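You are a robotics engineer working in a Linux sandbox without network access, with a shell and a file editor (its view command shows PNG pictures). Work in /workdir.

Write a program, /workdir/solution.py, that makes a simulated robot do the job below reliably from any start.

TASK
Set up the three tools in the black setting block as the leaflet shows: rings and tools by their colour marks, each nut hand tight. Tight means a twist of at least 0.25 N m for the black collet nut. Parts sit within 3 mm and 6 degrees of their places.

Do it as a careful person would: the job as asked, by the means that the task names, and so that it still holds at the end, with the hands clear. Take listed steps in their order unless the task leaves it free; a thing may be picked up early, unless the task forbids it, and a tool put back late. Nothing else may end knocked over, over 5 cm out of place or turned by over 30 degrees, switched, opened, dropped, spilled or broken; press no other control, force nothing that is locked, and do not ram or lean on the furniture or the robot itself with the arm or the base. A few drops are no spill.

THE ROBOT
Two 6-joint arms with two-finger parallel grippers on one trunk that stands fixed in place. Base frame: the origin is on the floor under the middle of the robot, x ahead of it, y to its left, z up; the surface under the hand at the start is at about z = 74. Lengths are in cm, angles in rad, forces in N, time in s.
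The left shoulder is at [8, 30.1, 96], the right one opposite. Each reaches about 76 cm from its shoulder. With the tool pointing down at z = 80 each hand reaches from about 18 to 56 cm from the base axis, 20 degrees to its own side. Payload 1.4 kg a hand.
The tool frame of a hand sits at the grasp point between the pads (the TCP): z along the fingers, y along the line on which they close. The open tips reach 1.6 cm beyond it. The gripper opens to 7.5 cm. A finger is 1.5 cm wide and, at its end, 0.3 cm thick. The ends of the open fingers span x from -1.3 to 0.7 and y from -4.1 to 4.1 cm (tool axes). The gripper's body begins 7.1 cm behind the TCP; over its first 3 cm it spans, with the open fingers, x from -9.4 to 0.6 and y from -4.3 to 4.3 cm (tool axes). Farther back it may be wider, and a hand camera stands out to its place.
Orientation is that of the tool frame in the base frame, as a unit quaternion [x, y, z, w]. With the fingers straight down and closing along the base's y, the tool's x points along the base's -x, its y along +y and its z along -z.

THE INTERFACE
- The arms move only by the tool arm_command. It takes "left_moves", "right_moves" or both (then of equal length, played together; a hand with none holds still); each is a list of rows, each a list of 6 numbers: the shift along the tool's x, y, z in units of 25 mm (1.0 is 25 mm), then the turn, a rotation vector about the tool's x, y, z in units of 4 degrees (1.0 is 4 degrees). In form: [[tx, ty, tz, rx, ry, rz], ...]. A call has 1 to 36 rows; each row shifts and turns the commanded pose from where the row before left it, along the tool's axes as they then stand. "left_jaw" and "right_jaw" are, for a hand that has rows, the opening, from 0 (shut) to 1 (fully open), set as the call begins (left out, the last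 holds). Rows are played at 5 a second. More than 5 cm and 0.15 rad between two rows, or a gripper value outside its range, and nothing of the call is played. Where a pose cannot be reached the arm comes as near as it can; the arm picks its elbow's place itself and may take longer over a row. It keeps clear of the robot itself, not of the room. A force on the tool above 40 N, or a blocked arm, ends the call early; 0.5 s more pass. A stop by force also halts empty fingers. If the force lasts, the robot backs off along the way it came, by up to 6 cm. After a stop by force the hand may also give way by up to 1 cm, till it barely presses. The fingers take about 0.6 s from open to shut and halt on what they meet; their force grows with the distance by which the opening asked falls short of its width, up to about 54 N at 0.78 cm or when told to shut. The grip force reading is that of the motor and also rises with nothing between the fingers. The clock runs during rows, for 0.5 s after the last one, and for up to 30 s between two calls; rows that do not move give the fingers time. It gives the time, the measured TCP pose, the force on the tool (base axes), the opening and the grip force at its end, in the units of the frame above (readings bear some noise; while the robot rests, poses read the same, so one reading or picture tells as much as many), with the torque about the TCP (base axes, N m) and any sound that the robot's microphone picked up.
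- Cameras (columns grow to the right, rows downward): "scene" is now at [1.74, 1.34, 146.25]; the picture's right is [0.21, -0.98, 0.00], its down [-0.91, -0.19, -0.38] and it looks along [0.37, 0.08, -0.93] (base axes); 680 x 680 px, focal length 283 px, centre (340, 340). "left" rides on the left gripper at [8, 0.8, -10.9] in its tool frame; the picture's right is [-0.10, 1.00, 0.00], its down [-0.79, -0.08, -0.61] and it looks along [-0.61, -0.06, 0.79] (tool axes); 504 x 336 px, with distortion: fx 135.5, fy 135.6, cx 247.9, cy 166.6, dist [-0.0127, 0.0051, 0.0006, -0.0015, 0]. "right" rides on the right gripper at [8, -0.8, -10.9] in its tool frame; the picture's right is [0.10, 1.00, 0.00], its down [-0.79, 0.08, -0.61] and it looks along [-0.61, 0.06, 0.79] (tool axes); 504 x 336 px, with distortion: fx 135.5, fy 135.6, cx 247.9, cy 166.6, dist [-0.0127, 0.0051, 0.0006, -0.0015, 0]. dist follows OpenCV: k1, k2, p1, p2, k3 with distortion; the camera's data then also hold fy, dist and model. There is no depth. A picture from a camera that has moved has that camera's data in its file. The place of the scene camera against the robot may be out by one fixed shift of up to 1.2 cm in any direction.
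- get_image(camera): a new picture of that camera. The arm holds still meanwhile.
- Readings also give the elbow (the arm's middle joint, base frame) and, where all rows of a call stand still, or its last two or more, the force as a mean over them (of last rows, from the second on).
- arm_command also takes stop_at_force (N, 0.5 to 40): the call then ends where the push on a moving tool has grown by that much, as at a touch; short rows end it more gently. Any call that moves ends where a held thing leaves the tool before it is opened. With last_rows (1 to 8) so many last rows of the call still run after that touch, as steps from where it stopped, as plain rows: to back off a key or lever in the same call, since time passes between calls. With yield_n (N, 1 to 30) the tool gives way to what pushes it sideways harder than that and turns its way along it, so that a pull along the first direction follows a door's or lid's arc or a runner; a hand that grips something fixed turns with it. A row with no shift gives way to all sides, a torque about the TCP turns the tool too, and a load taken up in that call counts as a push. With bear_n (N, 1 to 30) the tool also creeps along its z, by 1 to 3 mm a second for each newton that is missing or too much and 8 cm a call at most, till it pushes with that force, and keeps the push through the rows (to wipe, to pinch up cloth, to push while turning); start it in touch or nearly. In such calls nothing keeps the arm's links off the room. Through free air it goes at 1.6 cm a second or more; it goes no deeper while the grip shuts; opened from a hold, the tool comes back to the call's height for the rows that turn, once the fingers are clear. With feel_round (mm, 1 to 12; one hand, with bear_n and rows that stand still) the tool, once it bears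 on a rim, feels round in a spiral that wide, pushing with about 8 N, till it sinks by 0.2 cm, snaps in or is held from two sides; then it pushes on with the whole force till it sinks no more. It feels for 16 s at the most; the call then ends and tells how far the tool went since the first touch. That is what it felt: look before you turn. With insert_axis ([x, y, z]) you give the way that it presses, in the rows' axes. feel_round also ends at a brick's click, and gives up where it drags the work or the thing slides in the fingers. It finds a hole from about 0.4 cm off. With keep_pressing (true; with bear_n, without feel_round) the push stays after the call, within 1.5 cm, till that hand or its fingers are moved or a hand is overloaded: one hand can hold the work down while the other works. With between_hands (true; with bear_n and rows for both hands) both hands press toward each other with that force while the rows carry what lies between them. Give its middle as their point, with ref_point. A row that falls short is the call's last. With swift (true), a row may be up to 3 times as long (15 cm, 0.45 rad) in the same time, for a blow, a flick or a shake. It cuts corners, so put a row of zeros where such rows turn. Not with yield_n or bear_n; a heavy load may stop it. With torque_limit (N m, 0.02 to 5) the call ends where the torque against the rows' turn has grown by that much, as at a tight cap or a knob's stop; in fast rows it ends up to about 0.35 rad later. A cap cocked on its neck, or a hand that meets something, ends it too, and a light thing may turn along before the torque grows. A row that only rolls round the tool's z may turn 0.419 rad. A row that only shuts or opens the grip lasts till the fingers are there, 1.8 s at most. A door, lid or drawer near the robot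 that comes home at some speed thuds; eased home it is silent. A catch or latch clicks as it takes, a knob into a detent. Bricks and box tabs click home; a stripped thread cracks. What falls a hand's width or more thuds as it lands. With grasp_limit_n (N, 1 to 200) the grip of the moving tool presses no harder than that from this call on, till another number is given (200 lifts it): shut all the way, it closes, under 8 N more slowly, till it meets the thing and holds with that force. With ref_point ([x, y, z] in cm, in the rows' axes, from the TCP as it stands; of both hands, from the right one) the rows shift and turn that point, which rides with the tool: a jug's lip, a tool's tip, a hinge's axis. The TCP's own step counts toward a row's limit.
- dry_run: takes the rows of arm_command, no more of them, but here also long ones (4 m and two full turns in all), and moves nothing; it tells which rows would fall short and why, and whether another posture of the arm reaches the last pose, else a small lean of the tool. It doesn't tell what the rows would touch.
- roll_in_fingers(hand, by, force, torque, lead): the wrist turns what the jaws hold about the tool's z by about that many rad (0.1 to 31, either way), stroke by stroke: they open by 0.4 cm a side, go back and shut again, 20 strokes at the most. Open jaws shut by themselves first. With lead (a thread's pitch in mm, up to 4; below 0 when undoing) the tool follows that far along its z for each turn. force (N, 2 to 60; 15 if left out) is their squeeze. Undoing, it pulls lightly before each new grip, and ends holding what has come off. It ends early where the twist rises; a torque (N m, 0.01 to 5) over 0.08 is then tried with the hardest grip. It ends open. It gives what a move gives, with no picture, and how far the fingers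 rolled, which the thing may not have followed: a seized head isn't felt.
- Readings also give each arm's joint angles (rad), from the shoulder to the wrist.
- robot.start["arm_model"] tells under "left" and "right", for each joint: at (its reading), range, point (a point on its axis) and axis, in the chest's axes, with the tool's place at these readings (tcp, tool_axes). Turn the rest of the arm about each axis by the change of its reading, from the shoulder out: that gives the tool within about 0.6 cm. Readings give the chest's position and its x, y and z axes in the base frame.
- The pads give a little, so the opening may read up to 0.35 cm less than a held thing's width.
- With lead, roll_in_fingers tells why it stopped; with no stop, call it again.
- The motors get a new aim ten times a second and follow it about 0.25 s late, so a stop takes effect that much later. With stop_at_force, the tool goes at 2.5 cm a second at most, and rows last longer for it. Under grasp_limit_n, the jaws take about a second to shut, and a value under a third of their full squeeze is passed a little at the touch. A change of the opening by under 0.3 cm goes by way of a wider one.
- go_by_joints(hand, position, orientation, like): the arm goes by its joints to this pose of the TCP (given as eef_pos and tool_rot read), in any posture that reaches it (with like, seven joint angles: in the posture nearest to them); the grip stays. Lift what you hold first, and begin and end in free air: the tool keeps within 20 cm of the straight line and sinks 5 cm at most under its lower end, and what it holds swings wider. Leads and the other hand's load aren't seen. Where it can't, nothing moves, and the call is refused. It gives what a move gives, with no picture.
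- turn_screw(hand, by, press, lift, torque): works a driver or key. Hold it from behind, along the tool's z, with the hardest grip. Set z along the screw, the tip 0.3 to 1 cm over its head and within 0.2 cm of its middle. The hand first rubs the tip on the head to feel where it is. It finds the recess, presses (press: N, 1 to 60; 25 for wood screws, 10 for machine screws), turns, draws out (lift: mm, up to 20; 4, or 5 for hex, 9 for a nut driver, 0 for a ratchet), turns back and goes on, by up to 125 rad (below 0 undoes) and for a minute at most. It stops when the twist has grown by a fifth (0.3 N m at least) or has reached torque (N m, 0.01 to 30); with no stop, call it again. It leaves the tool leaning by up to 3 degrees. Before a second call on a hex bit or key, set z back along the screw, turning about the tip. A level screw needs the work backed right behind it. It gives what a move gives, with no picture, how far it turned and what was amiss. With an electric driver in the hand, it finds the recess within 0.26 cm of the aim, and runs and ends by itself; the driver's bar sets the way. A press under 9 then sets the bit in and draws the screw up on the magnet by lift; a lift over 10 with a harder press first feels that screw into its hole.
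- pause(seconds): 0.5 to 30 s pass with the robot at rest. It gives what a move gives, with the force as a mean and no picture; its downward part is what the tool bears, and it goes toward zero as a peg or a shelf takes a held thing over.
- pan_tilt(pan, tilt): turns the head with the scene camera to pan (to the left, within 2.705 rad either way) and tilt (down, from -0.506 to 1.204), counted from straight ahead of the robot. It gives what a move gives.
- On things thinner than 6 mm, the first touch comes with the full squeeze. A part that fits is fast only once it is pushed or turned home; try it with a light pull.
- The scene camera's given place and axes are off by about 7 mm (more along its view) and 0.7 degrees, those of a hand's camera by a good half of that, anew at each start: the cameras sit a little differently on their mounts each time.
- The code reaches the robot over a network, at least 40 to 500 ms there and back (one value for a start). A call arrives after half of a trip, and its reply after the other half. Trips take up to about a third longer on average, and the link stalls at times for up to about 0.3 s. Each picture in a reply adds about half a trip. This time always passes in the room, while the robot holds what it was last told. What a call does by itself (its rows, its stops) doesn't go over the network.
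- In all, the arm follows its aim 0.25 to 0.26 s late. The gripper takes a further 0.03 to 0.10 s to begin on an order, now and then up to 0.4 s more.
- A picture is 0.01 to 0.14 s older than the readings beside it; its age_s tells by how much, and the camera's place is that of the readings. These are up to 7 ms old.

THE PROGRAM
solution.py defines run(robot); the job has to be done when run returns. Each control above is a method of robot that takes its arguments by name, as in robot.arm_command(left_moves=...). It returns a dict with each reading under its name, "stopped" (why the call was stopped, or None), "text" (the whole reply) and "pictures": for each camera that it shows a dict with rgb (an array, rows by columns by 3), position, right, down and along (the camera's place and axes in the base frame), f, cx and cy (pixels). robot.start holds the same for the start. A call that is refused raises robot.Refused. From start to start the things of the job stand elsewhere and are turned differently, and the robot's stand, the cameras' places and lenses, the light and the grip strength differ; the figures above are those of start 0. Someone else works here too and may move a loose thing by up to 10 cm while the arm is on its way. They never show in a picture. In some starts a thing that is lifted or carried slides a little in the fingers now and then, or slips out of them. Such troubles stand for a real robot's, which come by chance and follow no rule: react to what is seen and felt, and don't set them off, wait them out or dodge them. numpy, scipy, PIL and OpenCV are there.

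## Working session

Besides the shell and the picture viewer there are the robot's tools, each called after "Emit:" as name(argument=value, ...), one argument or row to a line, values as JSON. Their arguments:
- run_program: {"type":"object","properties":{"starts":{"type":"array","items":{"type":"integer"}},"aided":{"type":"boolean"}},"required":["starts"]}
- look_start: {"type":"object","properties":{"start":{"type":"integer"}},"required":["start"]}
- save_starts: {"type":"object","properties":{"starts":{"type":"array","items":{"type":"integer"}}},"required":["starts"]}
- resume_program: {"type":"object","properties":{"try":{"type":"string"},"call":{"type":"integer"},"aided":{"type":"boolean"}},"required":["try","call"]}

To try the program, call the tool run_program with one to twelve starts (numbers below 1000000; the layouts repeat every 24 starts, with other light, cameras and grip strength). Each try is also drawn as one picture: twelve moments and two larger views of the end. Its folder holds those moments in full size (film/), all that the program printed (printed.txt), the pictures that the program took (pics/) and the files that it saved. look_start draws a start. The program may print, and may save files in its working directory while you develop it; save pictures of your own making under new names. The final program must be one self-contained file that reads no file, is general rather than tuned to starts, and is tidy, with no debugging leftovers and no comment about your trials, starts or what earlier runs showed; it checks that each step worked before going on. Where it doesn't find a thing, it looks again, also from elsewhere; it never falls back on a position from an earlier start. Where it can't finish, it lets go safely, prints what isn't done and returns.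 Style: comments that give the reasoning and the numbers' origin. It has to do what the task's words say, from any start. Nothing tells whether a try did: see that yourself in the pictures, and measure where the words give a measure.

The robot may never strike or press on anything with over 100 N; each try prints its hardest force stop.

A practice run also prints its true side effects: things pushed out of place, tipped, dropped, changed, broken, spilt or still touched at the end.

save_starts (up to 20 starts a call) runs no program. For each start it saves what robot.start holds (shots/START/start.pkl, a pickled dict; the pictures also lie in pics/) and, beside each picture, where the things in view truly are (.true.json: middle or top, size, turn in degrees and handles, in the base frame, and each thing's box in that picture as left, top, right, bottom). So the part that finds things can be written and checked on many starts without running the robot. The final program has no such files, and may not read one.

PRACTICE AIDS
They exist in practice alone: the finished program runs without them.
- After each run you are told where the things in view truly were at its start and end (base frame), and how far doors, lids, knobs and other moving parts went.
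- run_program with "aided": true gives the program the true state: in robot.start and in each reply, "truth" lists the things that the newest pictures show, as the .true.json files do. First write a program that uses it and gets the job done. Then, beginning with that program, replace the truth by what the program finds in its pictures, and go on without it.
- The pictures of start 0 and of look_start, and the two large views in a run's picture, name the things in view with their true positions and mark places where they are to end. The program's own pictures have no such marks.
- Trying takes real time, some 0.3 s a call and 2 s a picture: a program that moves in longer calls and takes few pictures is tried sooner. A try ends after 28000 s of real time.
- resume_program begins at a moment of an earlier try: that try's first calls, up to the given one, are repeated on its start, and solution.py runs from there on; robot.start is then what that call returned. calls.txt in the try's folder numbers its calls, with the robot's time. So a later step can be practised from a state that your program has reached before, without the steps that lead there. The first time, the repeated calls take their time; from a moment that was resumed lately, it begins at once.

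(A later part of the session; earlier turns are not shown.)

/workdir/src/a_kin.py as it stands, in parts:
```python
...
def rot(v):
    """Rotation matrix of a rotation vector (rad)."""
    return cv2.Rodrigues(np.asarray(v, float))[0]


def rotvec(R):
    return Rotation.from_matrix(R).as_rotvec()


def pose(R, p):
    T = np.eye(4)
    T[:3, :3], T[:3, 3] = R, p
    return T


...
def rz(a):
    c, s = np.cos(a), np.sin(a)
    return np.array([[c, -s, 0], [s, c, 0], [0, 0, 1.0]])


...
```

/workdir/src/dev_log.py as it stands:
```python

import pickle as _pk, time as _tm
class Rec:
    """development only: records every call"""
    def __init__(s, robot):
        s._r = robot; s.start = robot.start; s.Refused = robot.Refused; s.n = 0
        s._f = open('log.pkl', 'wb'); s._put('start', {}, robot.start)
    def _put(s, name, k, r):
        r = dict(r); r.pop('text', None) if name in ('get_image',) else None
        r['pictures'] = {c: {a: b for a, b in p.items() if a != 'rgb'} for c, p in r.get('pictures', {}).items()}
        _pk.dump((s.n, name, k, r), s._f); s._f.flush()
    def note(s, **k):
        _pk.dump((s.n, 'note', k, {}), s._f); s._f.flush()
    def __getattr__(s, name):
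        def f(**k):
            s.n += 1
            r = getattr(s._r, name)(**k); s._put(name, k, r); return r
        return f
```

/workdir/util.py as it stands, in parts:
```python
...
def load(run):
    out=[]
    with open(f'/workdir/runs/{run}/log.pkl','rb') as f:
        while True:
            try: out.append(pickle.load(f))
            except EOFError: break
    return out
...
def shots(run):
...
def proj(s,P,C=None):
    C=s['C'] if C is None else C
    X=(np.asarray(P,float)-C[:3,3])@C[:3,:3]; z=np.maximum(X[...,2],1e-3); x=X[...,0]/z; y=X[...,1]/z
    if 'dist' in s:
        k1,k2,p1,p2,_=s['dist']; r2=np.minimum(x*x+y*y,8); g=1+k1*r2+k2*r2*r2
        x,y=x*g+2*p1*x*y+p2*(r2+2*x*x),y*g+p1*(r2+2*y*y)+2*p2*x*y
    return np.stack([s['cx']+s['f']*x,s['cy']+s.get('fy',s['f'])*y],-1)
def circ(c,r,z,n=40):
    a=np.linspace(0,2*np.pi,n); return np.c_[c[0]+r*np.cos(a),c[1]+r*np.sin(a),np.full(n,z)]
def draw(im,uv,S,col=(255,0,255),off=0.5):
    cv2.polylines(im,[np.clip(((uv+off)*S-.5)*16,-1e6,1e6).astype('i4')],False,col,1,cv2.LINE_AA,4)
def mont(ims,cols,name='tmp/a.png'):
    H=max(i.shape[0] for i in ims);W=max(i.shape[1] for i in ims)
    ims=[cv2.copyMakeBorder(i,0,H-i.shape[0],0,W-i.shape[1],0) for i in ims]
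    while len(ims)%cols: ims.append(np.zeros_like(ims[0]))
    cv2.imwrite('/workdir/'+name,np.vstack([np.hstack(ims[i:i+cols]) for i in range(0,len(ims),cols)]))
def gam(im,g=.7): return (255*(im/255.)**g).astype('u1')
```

View /workdir/tmp/a.png

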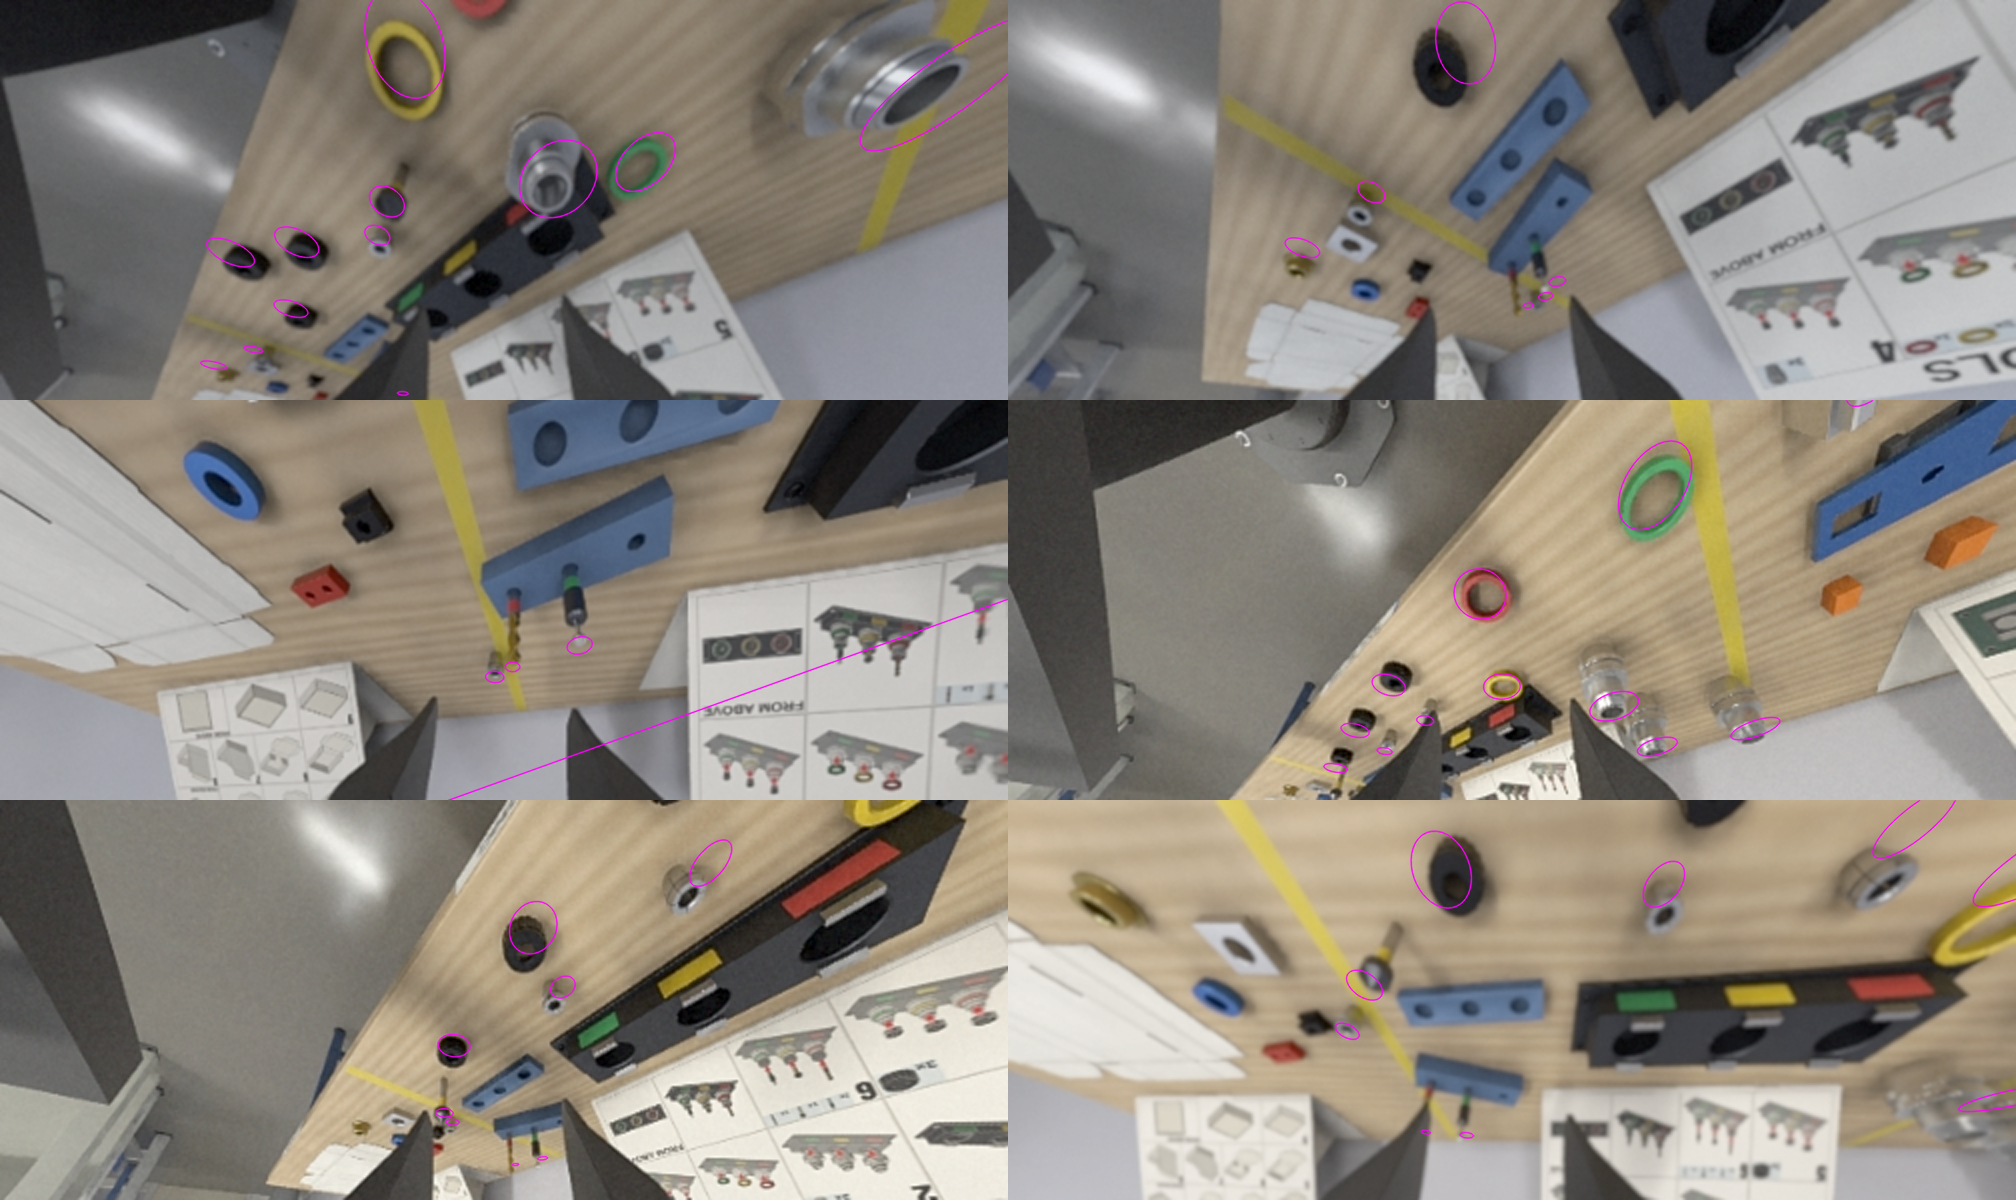

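```bash
cd /workdir; cat > t.py <<'E'
from util import *
def cr(f,x0,y0,x1,y1,s):
    im=cv2.imread('runs/'+f)[y0:y1,x0:x1]; return cv2.resize(gam(im,.55),None,fx=s,fy=s,interpolation=cv2.INTER_CUBIC)[::-1,::-1].copy()
a=cr('004_start0/pics/016_left.png',60,0,504,170,4)
b=cr('004_start0/pics/011_left.png',0,0,444,110,4)
c=np.hstack([cr('004_start0/pics/020_left.png',200,30,300,130,4),cr('004_start0/pics/020_left.png',40,0,140,100,4),cr('004_start0/pics/037_right.png',200,40,300,140,4),cr('004_start0/pics/030_right.png',230,40,374,140,4)])
cv2.imwrite('tmp/a.png',np.vstack([a,b,c]))
E
python3 t.py
```

```text
(no output)
```

View /workdir/tmp/a.png

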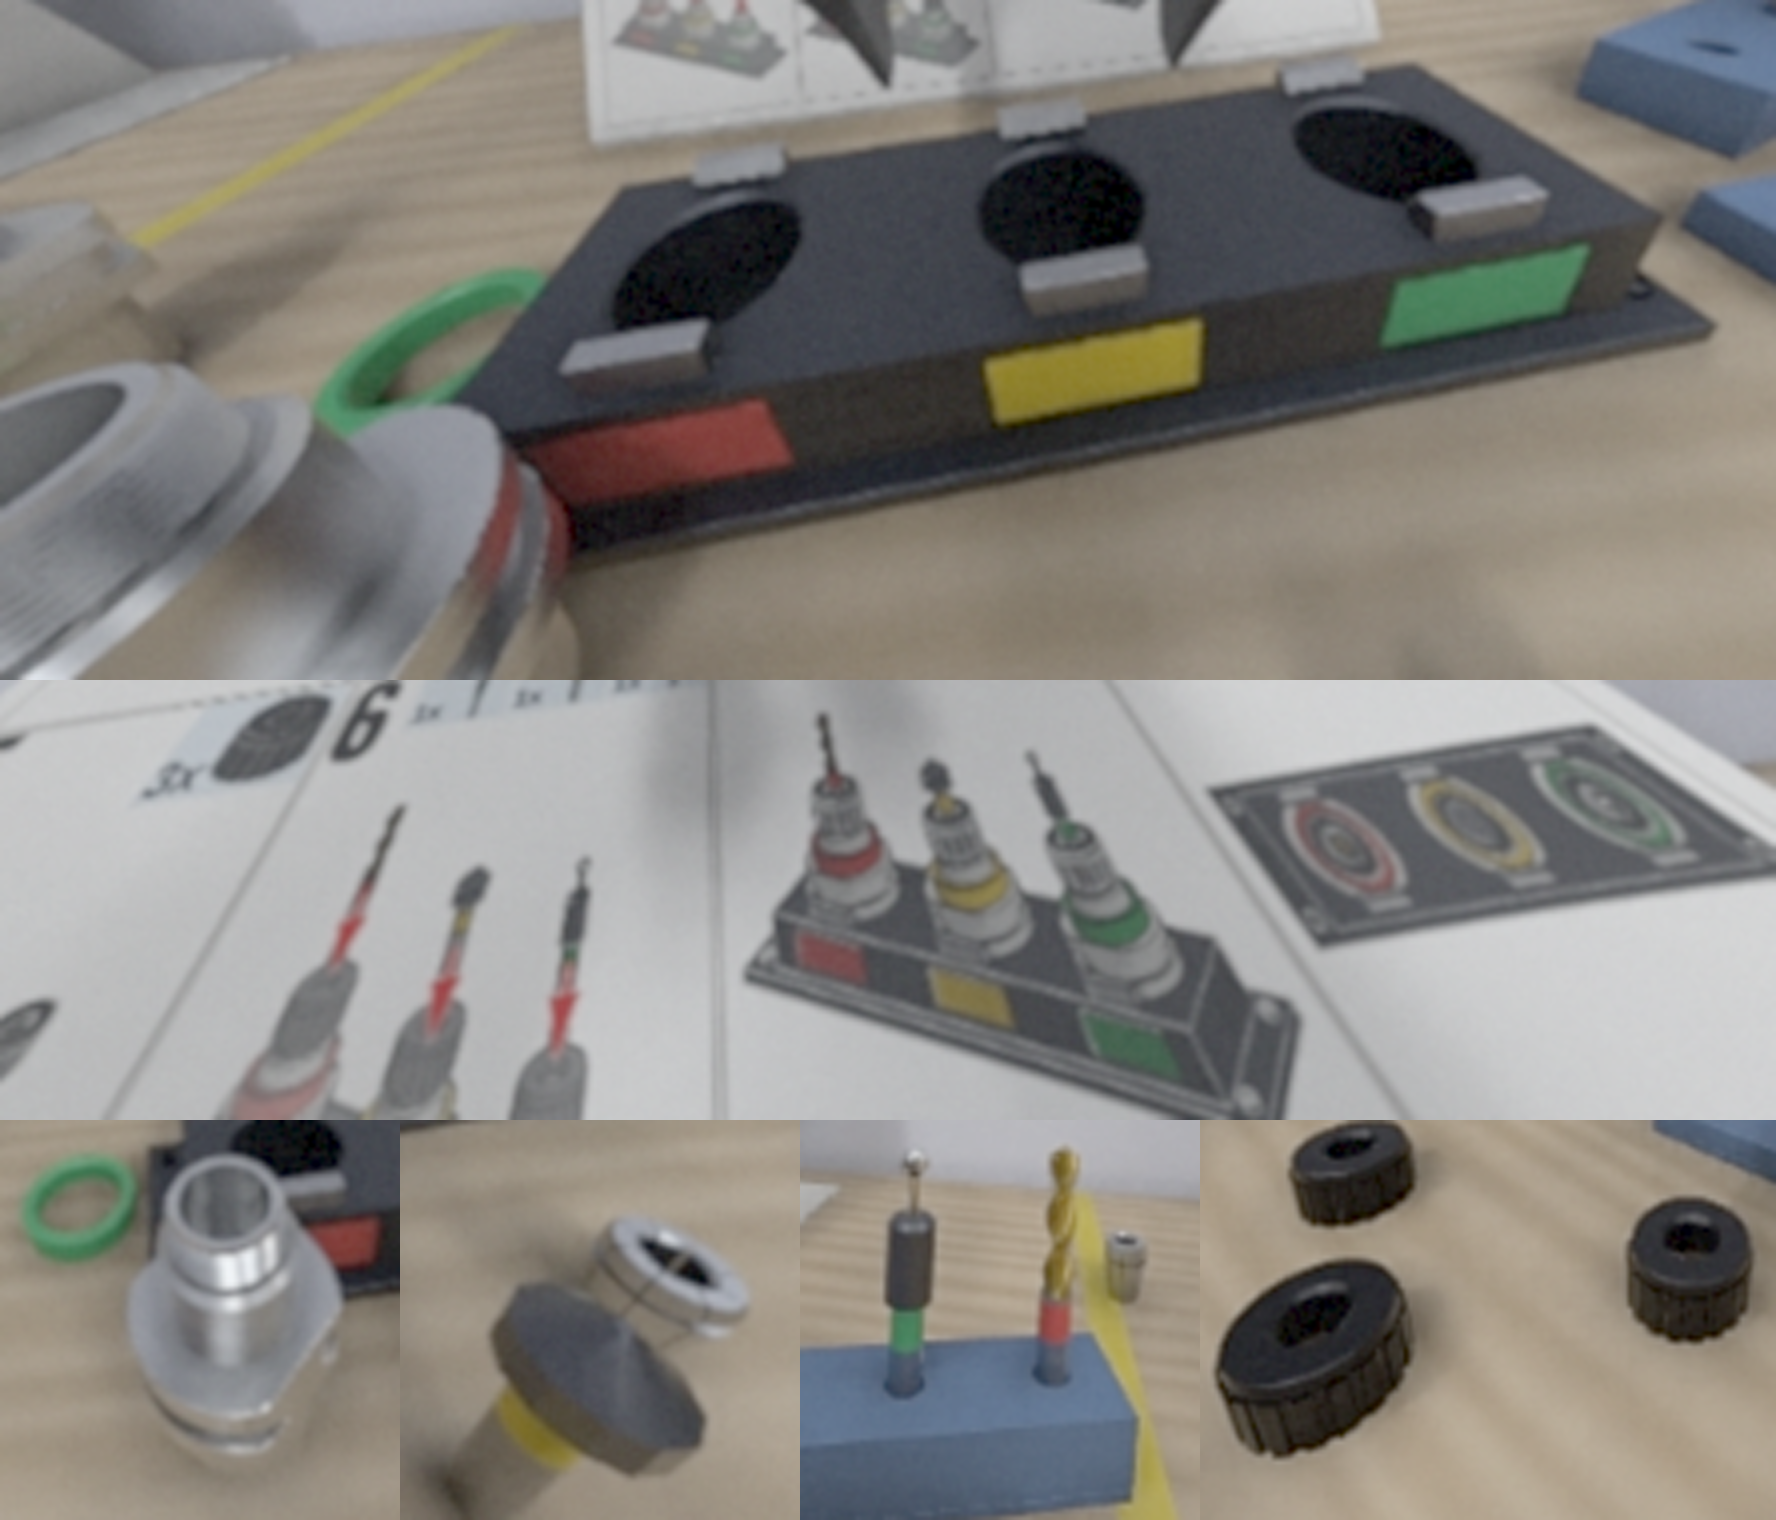

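```bash
cd /workdir
cat > t.py <<'E'
from util import *
S=shots('005_start0'); s=S[3]; print(s['cam'])
tr=S[0]['truth']
Z=6;x0,y0=250,250
im=cv2.resize(gam(s['bgr'],.6),None,fx=Z,fy=Z,interpolation=cv2.INTER_CUBIC)
for t in tr: draw(im,proj(s,circ(t['centre'],t['size'][1]/2,t['foot_top_z'][1])),Z)
for x in range(20,90,10):
    for y in range(-40,70,10): draw(im,proj(s,circ((x,y),.2,74)),Z,(0,0,255))
cv2.imwrite('tmp/a.png',cv2.resize(im[220*Z:400*Z,90*Z:470*Z],None,fx=.8,fy=.8,interpolation=cv2.INTER_AREA))
E
python3 t.py
```

```text
scene
```

View /workdir/tmp/a.png

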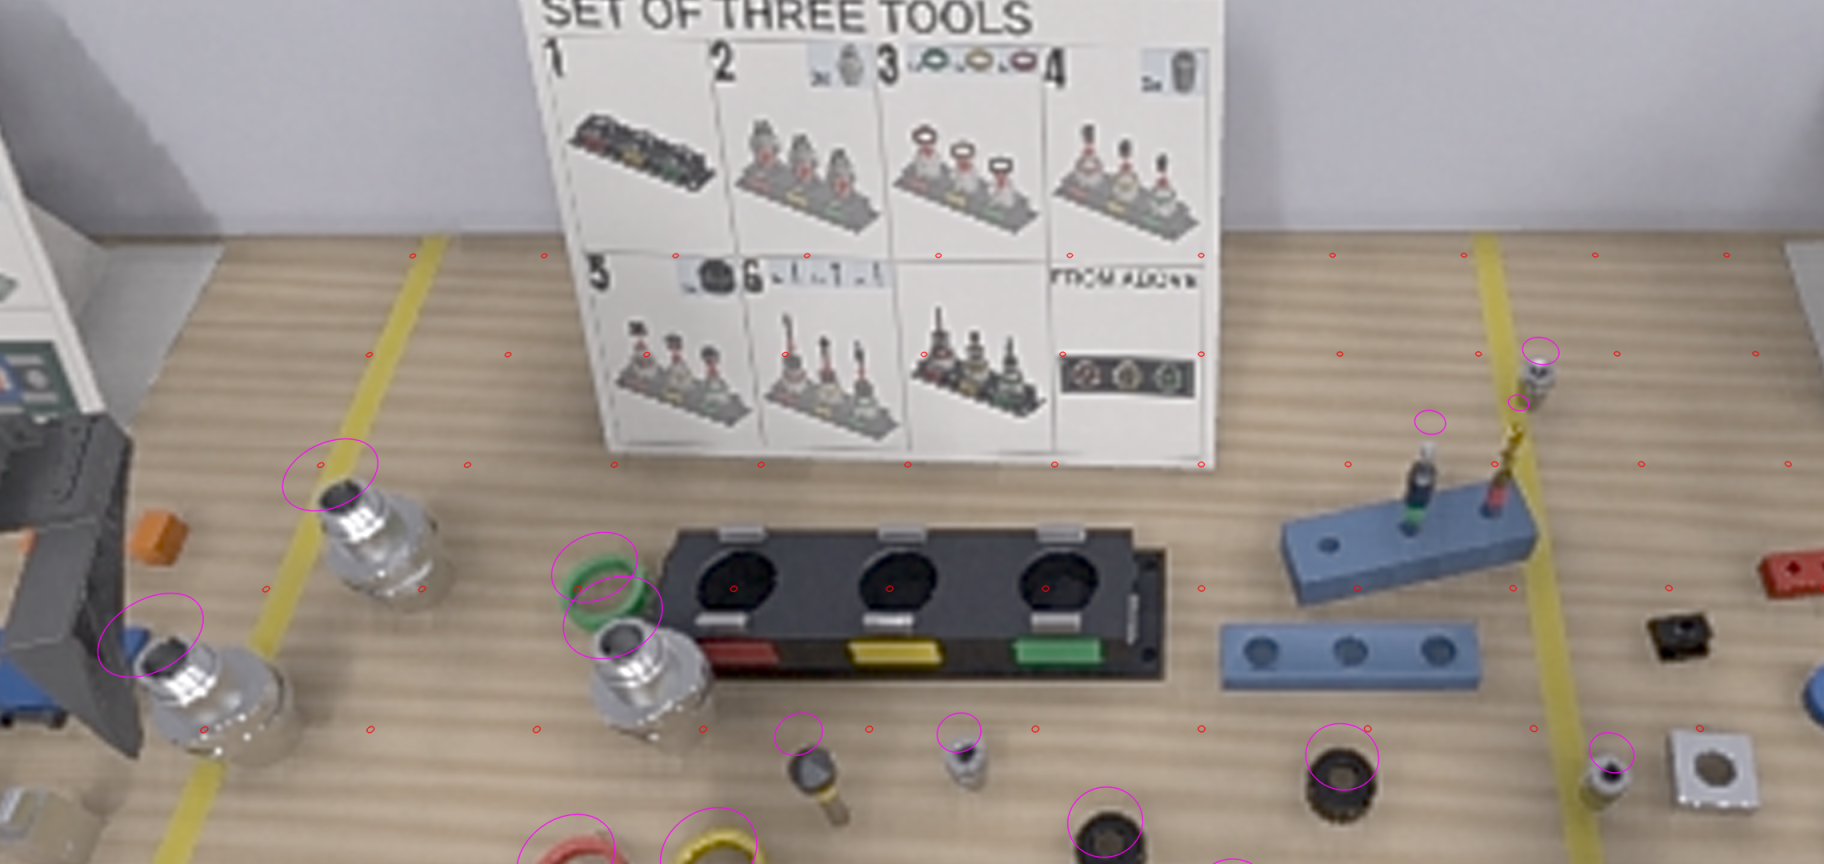

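```bash
cd /workdir; cat > ba.py <<'E'
from util import *
from scipy.optimize import least_squares
from scipy.ndimage import map_coordinates
import scipy.sparse as sp
P0=dict(bx=49,by=18.1,yaw=0,pitch=9.6,top=4.0,hw=3.9,hl=14.,pw=4.7,pl=16.,pt=.5,ml=2.5,m0=1.2,m1=3.4,mx=.05,br=2.4,ll=1.4,l0=2.7,l1=3.4,lh=.6,t1=40,t2=-39,tw=.75,fe=-25,ringr=2.65,ringh=1.35,nutr=2.1,nuth=2.2)
COL=dict(red=(.85,.35,.35),yellow=(.75,.65,.1),green=(.3,.85,.4))
def seg(a,b,n,out,w,vis=None):
    a=np.array(a,float);b=np.array(b,float);t=(np.arange(n)+.5)/n*.86+.07
    return a+np.outer(t,b-a),np.tile((b-a)/np.linalg.norm(b-a),(n,1)),np.tile(np.array(out,float),(n,1)),np.tile(np.array(w,float)/np.linalg.norm(w),(n,1)),np.full(n,vis is None or bool(vis))
def model(p,cam,truth):
    """points, tangents, outward dirs, colour step, visible"""
    c=(cam-[p['bx'],p['by'],74])@rz(p['yaw']); F=[]; D=(-1,-1,-1); B=(1,1,1)
    for k,col in zip((1,0,-1),COL.values()):
        y=k*p['pitch']; x=-p['hw']-p['mx']; v=c[0]<x-2
        for sg in(1,-1):
            F.append(seg((x,y+sg*p['ml'],p['m0']),(x,y+sg*p['ml'],p['m1']),4,(0,sg,0),col,v))
        F.append(seg((x,y-p['ml'],p['m0']),(x,y+p['ml'],p['m0']),7,(0,0,-1),col,v))
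        F.append(seg((x,y-p['ml'],p['m1']),(x,y+p['ml'],p['m1']),7,(0,0,1),col,v))
        a=np.linspace(0,2*np.pi,20,endpoint=False); u=np.c_[np.cos(a),np.sin(a),0*a]
        F.append((u*p['br']+[0,y,p['top']],np.c_[-u[:,1],u[:,0],0*a],u,np.tile(-np.ones(3)/3**.5,(20,1)),(np.abs(u[:,0])<.75)))
        z=p['top']; zz=z+p['lh']
        F.append(seg((-p['l1'],y-p['ll'],z),(-p['l1'],y+p['ll'],z),4,(-1,0,-1),B,v))
        F.append(seg((-p['l0'],y-p['ll'],zz),(-p['l0'],y+p['ll'],zz),4,(1,0,1),B,v))
        F.append(seg((p['l0'],y-p['ll'],z),(p['l0'],y+p['ll'],z),4,(-1,0,-1),B,v))
        for sg in(1,-1):
            far=(c[1]-y)*sg<p['ll']
            F.append(seg((-p['l1'],y+sg*p['ll'],zz if far else z),(-p['l0'],y+sg*p['ll'],zz if far else z),1,(0,sg,0),B,v))
    for y0,y1 in((-13,-11.5),(-7.5,-2),(2,7.5),(11.5,13)):
        F.append(seg((p['hw'],y0,p['top']),(p['hw'],y1,p['top']),5,(1,0,1),D,c[0]<p['hw']))
    F.append(seg((-p['pw'],-p['pl'],0),(-p['pw'],p['pl'],0),30,(-1,0,-1),D,c[0]<-p['pw']))
    for sg in(1,-1):
        near=c[1]*sg>p['pl']
        F.append(seg((-p['pw'],sg*p['pl'],0),(p['pw'],sg*p['pl'],0),8,(0,sg,0),D,near))
        F.append(seg((-p['hw']*.2,sg*p['hl'],p['top']),(p['hw'],sg*p['hl'],p['top']),6,(0,sg,1),D,(p['hl']-c[1]*sg)/(c[2]-p['top'])>.9))
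    for t in(p['t1'],p['t2']):
        for sg in(1,-1): F.append(seg((-22,t+sg*p['tw'],0),(30,t+sg*p['tw'],0),30,(0,sg,0),(.1,.25,-1)))
    F.append(seg((p['fe'],-70,0),(p['fe'],70,0),60,(-1,0,0),(1,.5,-.3),c[0]>p['fe']+1))
    Rb=rz(p['yaw']); F=[(P@Rb.T+[p['bx'],p['by'],74],t@Rb.T,o@Rb.T,w,v) for P,t,o,w,v in F]
    for t in truth:
        if 'marker' in t['name']: r,h=p['ringr'],p['ringh']; w=dict(red=(.1,-1,-.6),yellow=(.1,.2,-1),green=(-1,0,-.3))[t['name'].split()[0]]
        elif 'nut' in t['name']: r,h,w=p['nutr'],p['nuth'],D
        else: continue
        a=np.linspace(0,2*np.pi,24,endpoint=False); u=np.c_[np.cos(a),np.sin(a),0*a]
        P=u*r+[*t['centre'][:2],74]; face=((cam-P)*u).sum(1); P[face<0,2]+=h
        F.append((P,np.c_[-u[:,1],u[:,0],0*a],u,np.tile(np.array(w,float)/np.linalg.norm(w),(24,1)),np.abs(face)>1))
    return [np.concatenate(x) for x in zip(*F)]
def prep(s):
    I=s['bgr'][...,::-1].astype('f4')
    r,g,b=I[...,0],I[...,1],I[...,2]; wood=(r>b*1.3)&(g>b*1.12)&(r>g*1.1)&(r<g*1.5)&(r>50)&(b>.4*r)
    s['I']=cv2.GaussianBlur(I/np.median(I[wood],0).mean().astype('f4'),(0,0),.6)
    m=np.ones(I.shape[:2],bool)
    if s['cam']!='scene':
        mm=np.zeros(I.shape[:2],'u1'); o=0
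        cv2.fillPoly(mm,[np.array([(205,143),(222,150),(224,200),(275,200),(275,143),(292,143),(362,205),(362,336),(138,336),(138,205)])],1); m=mm==0
    s['mask']=m
def samp(I,uv): return cv2.remap(I,uv[...,0].astype('f4'),uv[...,1].astype('f4'),cv2.INTER_LINEAR,borderMode=cv2.BORDER_REPLICATE)
OFF=-.5
def pr(s,P,C): return proj(s,P,C)+OFF
def geom(s,M,C):
    P,t,o,w,v=M; uv=pr(s,P,C); tt=pr(s,P+.05*t,C)-uv; tt/=np.linalg.norm(tt,axis=1)[:,None]+1e-9
    n=np.c_[-tt[:,1],tt[:,0]]; n*=np.sign(((pr(s,P+.05*o,C)-uv)*n).sum(1))[:,None]
    H,W=s['mask'].shape; X=(P-C[:3,3])@C[:3,:3]
    ok=v&(X[:,2]>1)&(np.hypot(X[:,0],X[:,1])<2.4*X[:,2])&(uv[:,0]>4)&(uv[:,0]<W-5)&(uv[:,1]>4)&(uv[:,1]<H-5)
    ok[ok]=s['mask'][uv[ok,1].astype(int),uv[ok,0].astype(int)]
    return uv,n,tt,ok
def search(s,M,C,L):
    uv,n,tt,ok=geom(s,M,C); st=np.arange(-L-1,L+1.01,.5); w=M[3]
    pts=uv[:,None]+st[None,:,None]*n[:,None]
    prof=sum(samp(s['I'],pts+k*tt[:,None]) for k in(-.8,0,.8))/3
    prof=(prof*w[:,None]).sum(2); g=prof[:,:-2]-prof[:,2:]; st=st[1:-1]
    i=np.argmax(g[:,1:-1]*(1-.3*(st[1:-1]/L)**2),1)+1; k=np.arange(len(i)); a,b,c=g[k,i-1],g[k,i],g[k,i+1]
    d=st[i]+.25*(a-c)/np.minimum(a-2*b+c,-1e-6)
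    ok&=(b>.025)&(b>=a)&(b>=c)
    return np.nonzero(ok)[0],(uv+d[:,None]*n)[ok],n[ok]
def move(C,x): return pose(rot(x[:3])@C[:3,:3],C[:3,3]+x[3:])
def fitpose(s,p,truth,C,Ls=(8,5,3,2,2)):
    for L in Ls:
        M=model(p,C[:3,3],truth); i,uv,n=search(s,M,C,L)
        def res(x):
            D=move(C,x); return np.r_[((pr(s,M[0][i],D)-uv)*n).sum(1),rotvec(D[:3,:3]@s['C'][:3,:3].T)/.15,(D[:3,3]-s['C'][:3,3])/2]
        r=least_squares(res,np.zeros(6),loss='cauchy',f_scale=L/4,x_scale=[.01]*3+[.2]*3,max_nfev=8); C=move(C,r.x)
    return C,(np.abs(r.fun[:-6])<.8).sum()
def coarse(s,p,truth,C0):
    M=model(p,C0[:3,3],truth); Ib=cv2.GaussianBlur(s['I'],(0,0),2.5); sc=[]
    g=np.radians(np.arange(-7,7.1,1.75))
    for a in g:
      for b in g:
        for c in g:
            C=move(C0,np.array([a,b,c,0,0,0])); uv,n,tt,ok=geom(s,M,C)
            d=((samp(Ib,(uv-3*n)[None])-samp(Ib,(uv+3*n)[None]))[0]*M[3]).sum(1)
            sc.append((np.clip(d[ok],-.2,.2).sum(),C))
    sc.sort(key=lambda x:-x[0])
    return max((fitpose(s,p,truth,C) for _,C in sc[:4]),key=lambda x:x[1])[0]
def bundle(S,p,truth,free,L):
    obs=[search(s,model(p,s['E'][:3,3],truth),s['E'],L) for s in S]
    for it in range(3):
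        n=len(free)+6*len(S); H=np.zeros((n,n)); g=np.zeros(n); allr=[]
        for k,(s,(i,uv,nn)) in enumerate(zip(S,obs)):
            cam=s['E'][:3,3]; P=model(p,cam,truth)[0][i]; f=lambda P,C:((pr(s,P,C)-uv)*nn).sum(1)
            r=f(P,s['E']); J=[(f(model(dict(p,**{a:p[a]+1e-4}),cam,truth)[0][i],s['E'])-r)/1e-4 for a in free]
            J+=[(f(P,move(s['E'],e*1e-5))-r)/1e-5 for e in np.eye(6)]; J=np.clip(np.array(J).T,-2000,2000)
            w=1/(1+(r/(L/5))**2); idx=np.r_[:len(free),len(free)+6*k+np.arange(6)]
            Hk=J.T@(J*w[:,None]); H[np.ix_(idx,idx)]+=Hk; g[idx]+=J.T@(w*r); allr.append(r); s['H']=Hk[-6:,-6:]
        H+=np.diag(np.r_[np.full(len(free),2.),np.tile([100]*3+[.5]*3,len(S))]); x=-np.linalg.solve(H,g)
        for a,d in zip(free,x): p[a]+=d
        for k,s in enumerate(S): s['E']=move(s['E'],x[len(free)+6*k:][:6])
    r=np.concatenate(allr); print('L',L,'n',len(r),'mad %.3f'%np.median(np.abs(r)))
def show(s,p,truth,Z=2):
    im=cv2.resize(gam(s['bgr']),None,fx=Z,fy=Z,interpolation=cv2.INTER_CUBIC); M=model(p,s['E'][:3,3],truth); uv,n,tt,ok=geom(s,M,s['E'])
    for u,t in zip(uv[ok],tt[ok]): draw(im,np.array([u-t,u+t]),Z)
    return im
if __name__=='__main__':
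    S=shots('005_start0'); truth=S[0]['truth']; S=S[3:]; p=dict(P0)
    for s in S: prep(s); s['E']=coarse(s,p,truth,s['C'])
    for L in (5,5,4,3,3,2,2): bundle(S,p,truth,list(p),L); print({k:round(float(v),2) for k,v in p.items()})
    pickle.dump((p,[s['E'] for s in S]),open('tmp/ba0.pkl','wb'))
    mont([show(S[i],p,truth)[:400] for i in(2,3,4,10,25,30)],2)
E
time python3 ba.py | tail -5
```

```text
{'bx': 49.47, 'by': 18.89, 'yaw': 0.0, 'pitch': 10.0, 'top': 4.04, 'hw': 3.92, 'hl': 14.5, 'pw': 4.82, 'pl': 16.42, 'pt': 0.5, 'ml': 2.58, 'm0': 1.18, 'm1': 3.68, 'mx': 0.21, 'br': 2.38, 'll': 1.11, 'l0': 3.17, 'l1': 2.99, 'lh': 1.36, 't1': 40.9, 't2': -40.99, 'tw': 0.97, 'fe': -24.51, 'ringr': 2.65, 'ringh': 1.04, 'nutr': 2.0, 'nuth': 2.01}
L 2 n 9418 mad 0.153
{'bx': 49.47, 'by': 18.89, 'yaw': 0.0, 'pitch': 9.99, 'top': 4.02, 'hw': 3.93, 'hl': 14.5, 'pw': 4.82, 'pl': 16.43, 'pt': 0.5, 'ml': 2.58, 'm0': 1.17, 'm1': 3.68, 'mx': 0.2, 'br': 2.38, 'll': 1.09, 'l0': 3.17, 'l1': 2.96, 'lh': 1.37, 't1': 40.89, 't2': -40.99, 'tw': 0.97, 'fe': -24.52, 'ringr': 2.65, 'ringh': 1.04, 'nutr': 2.0, 'nuth': 2.01}
L 2 n 9476 mad 0.154
{'bx': 49.48, 'by': 18.89, 'yaw': 0.0, 'pitch': 9.99, 'top': 4.01, 'hw': 3.92, 'hl': 14.49, 'pw': 4.83, 'pl': 16.42, 'pt': 0.5, 'ml': 2.58, 'm0': 1.17, 'm1': 3.68, 'mx': 0.21, 'br': 2.38, 'll': 1.11, 'l0': 3.16, 'l1': 2.94, 'lh': 1.37, 't1': 40.9, 't2': -40.98, 'tw': 0.97, 'fe': -24.52, 'ringr': 2.65, 'ringh': 1.04, 'nutr': 2.0, 'nuth': 2.01}
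real	0m51.600s
user	0m51.574s
sys	0m0.164s
```

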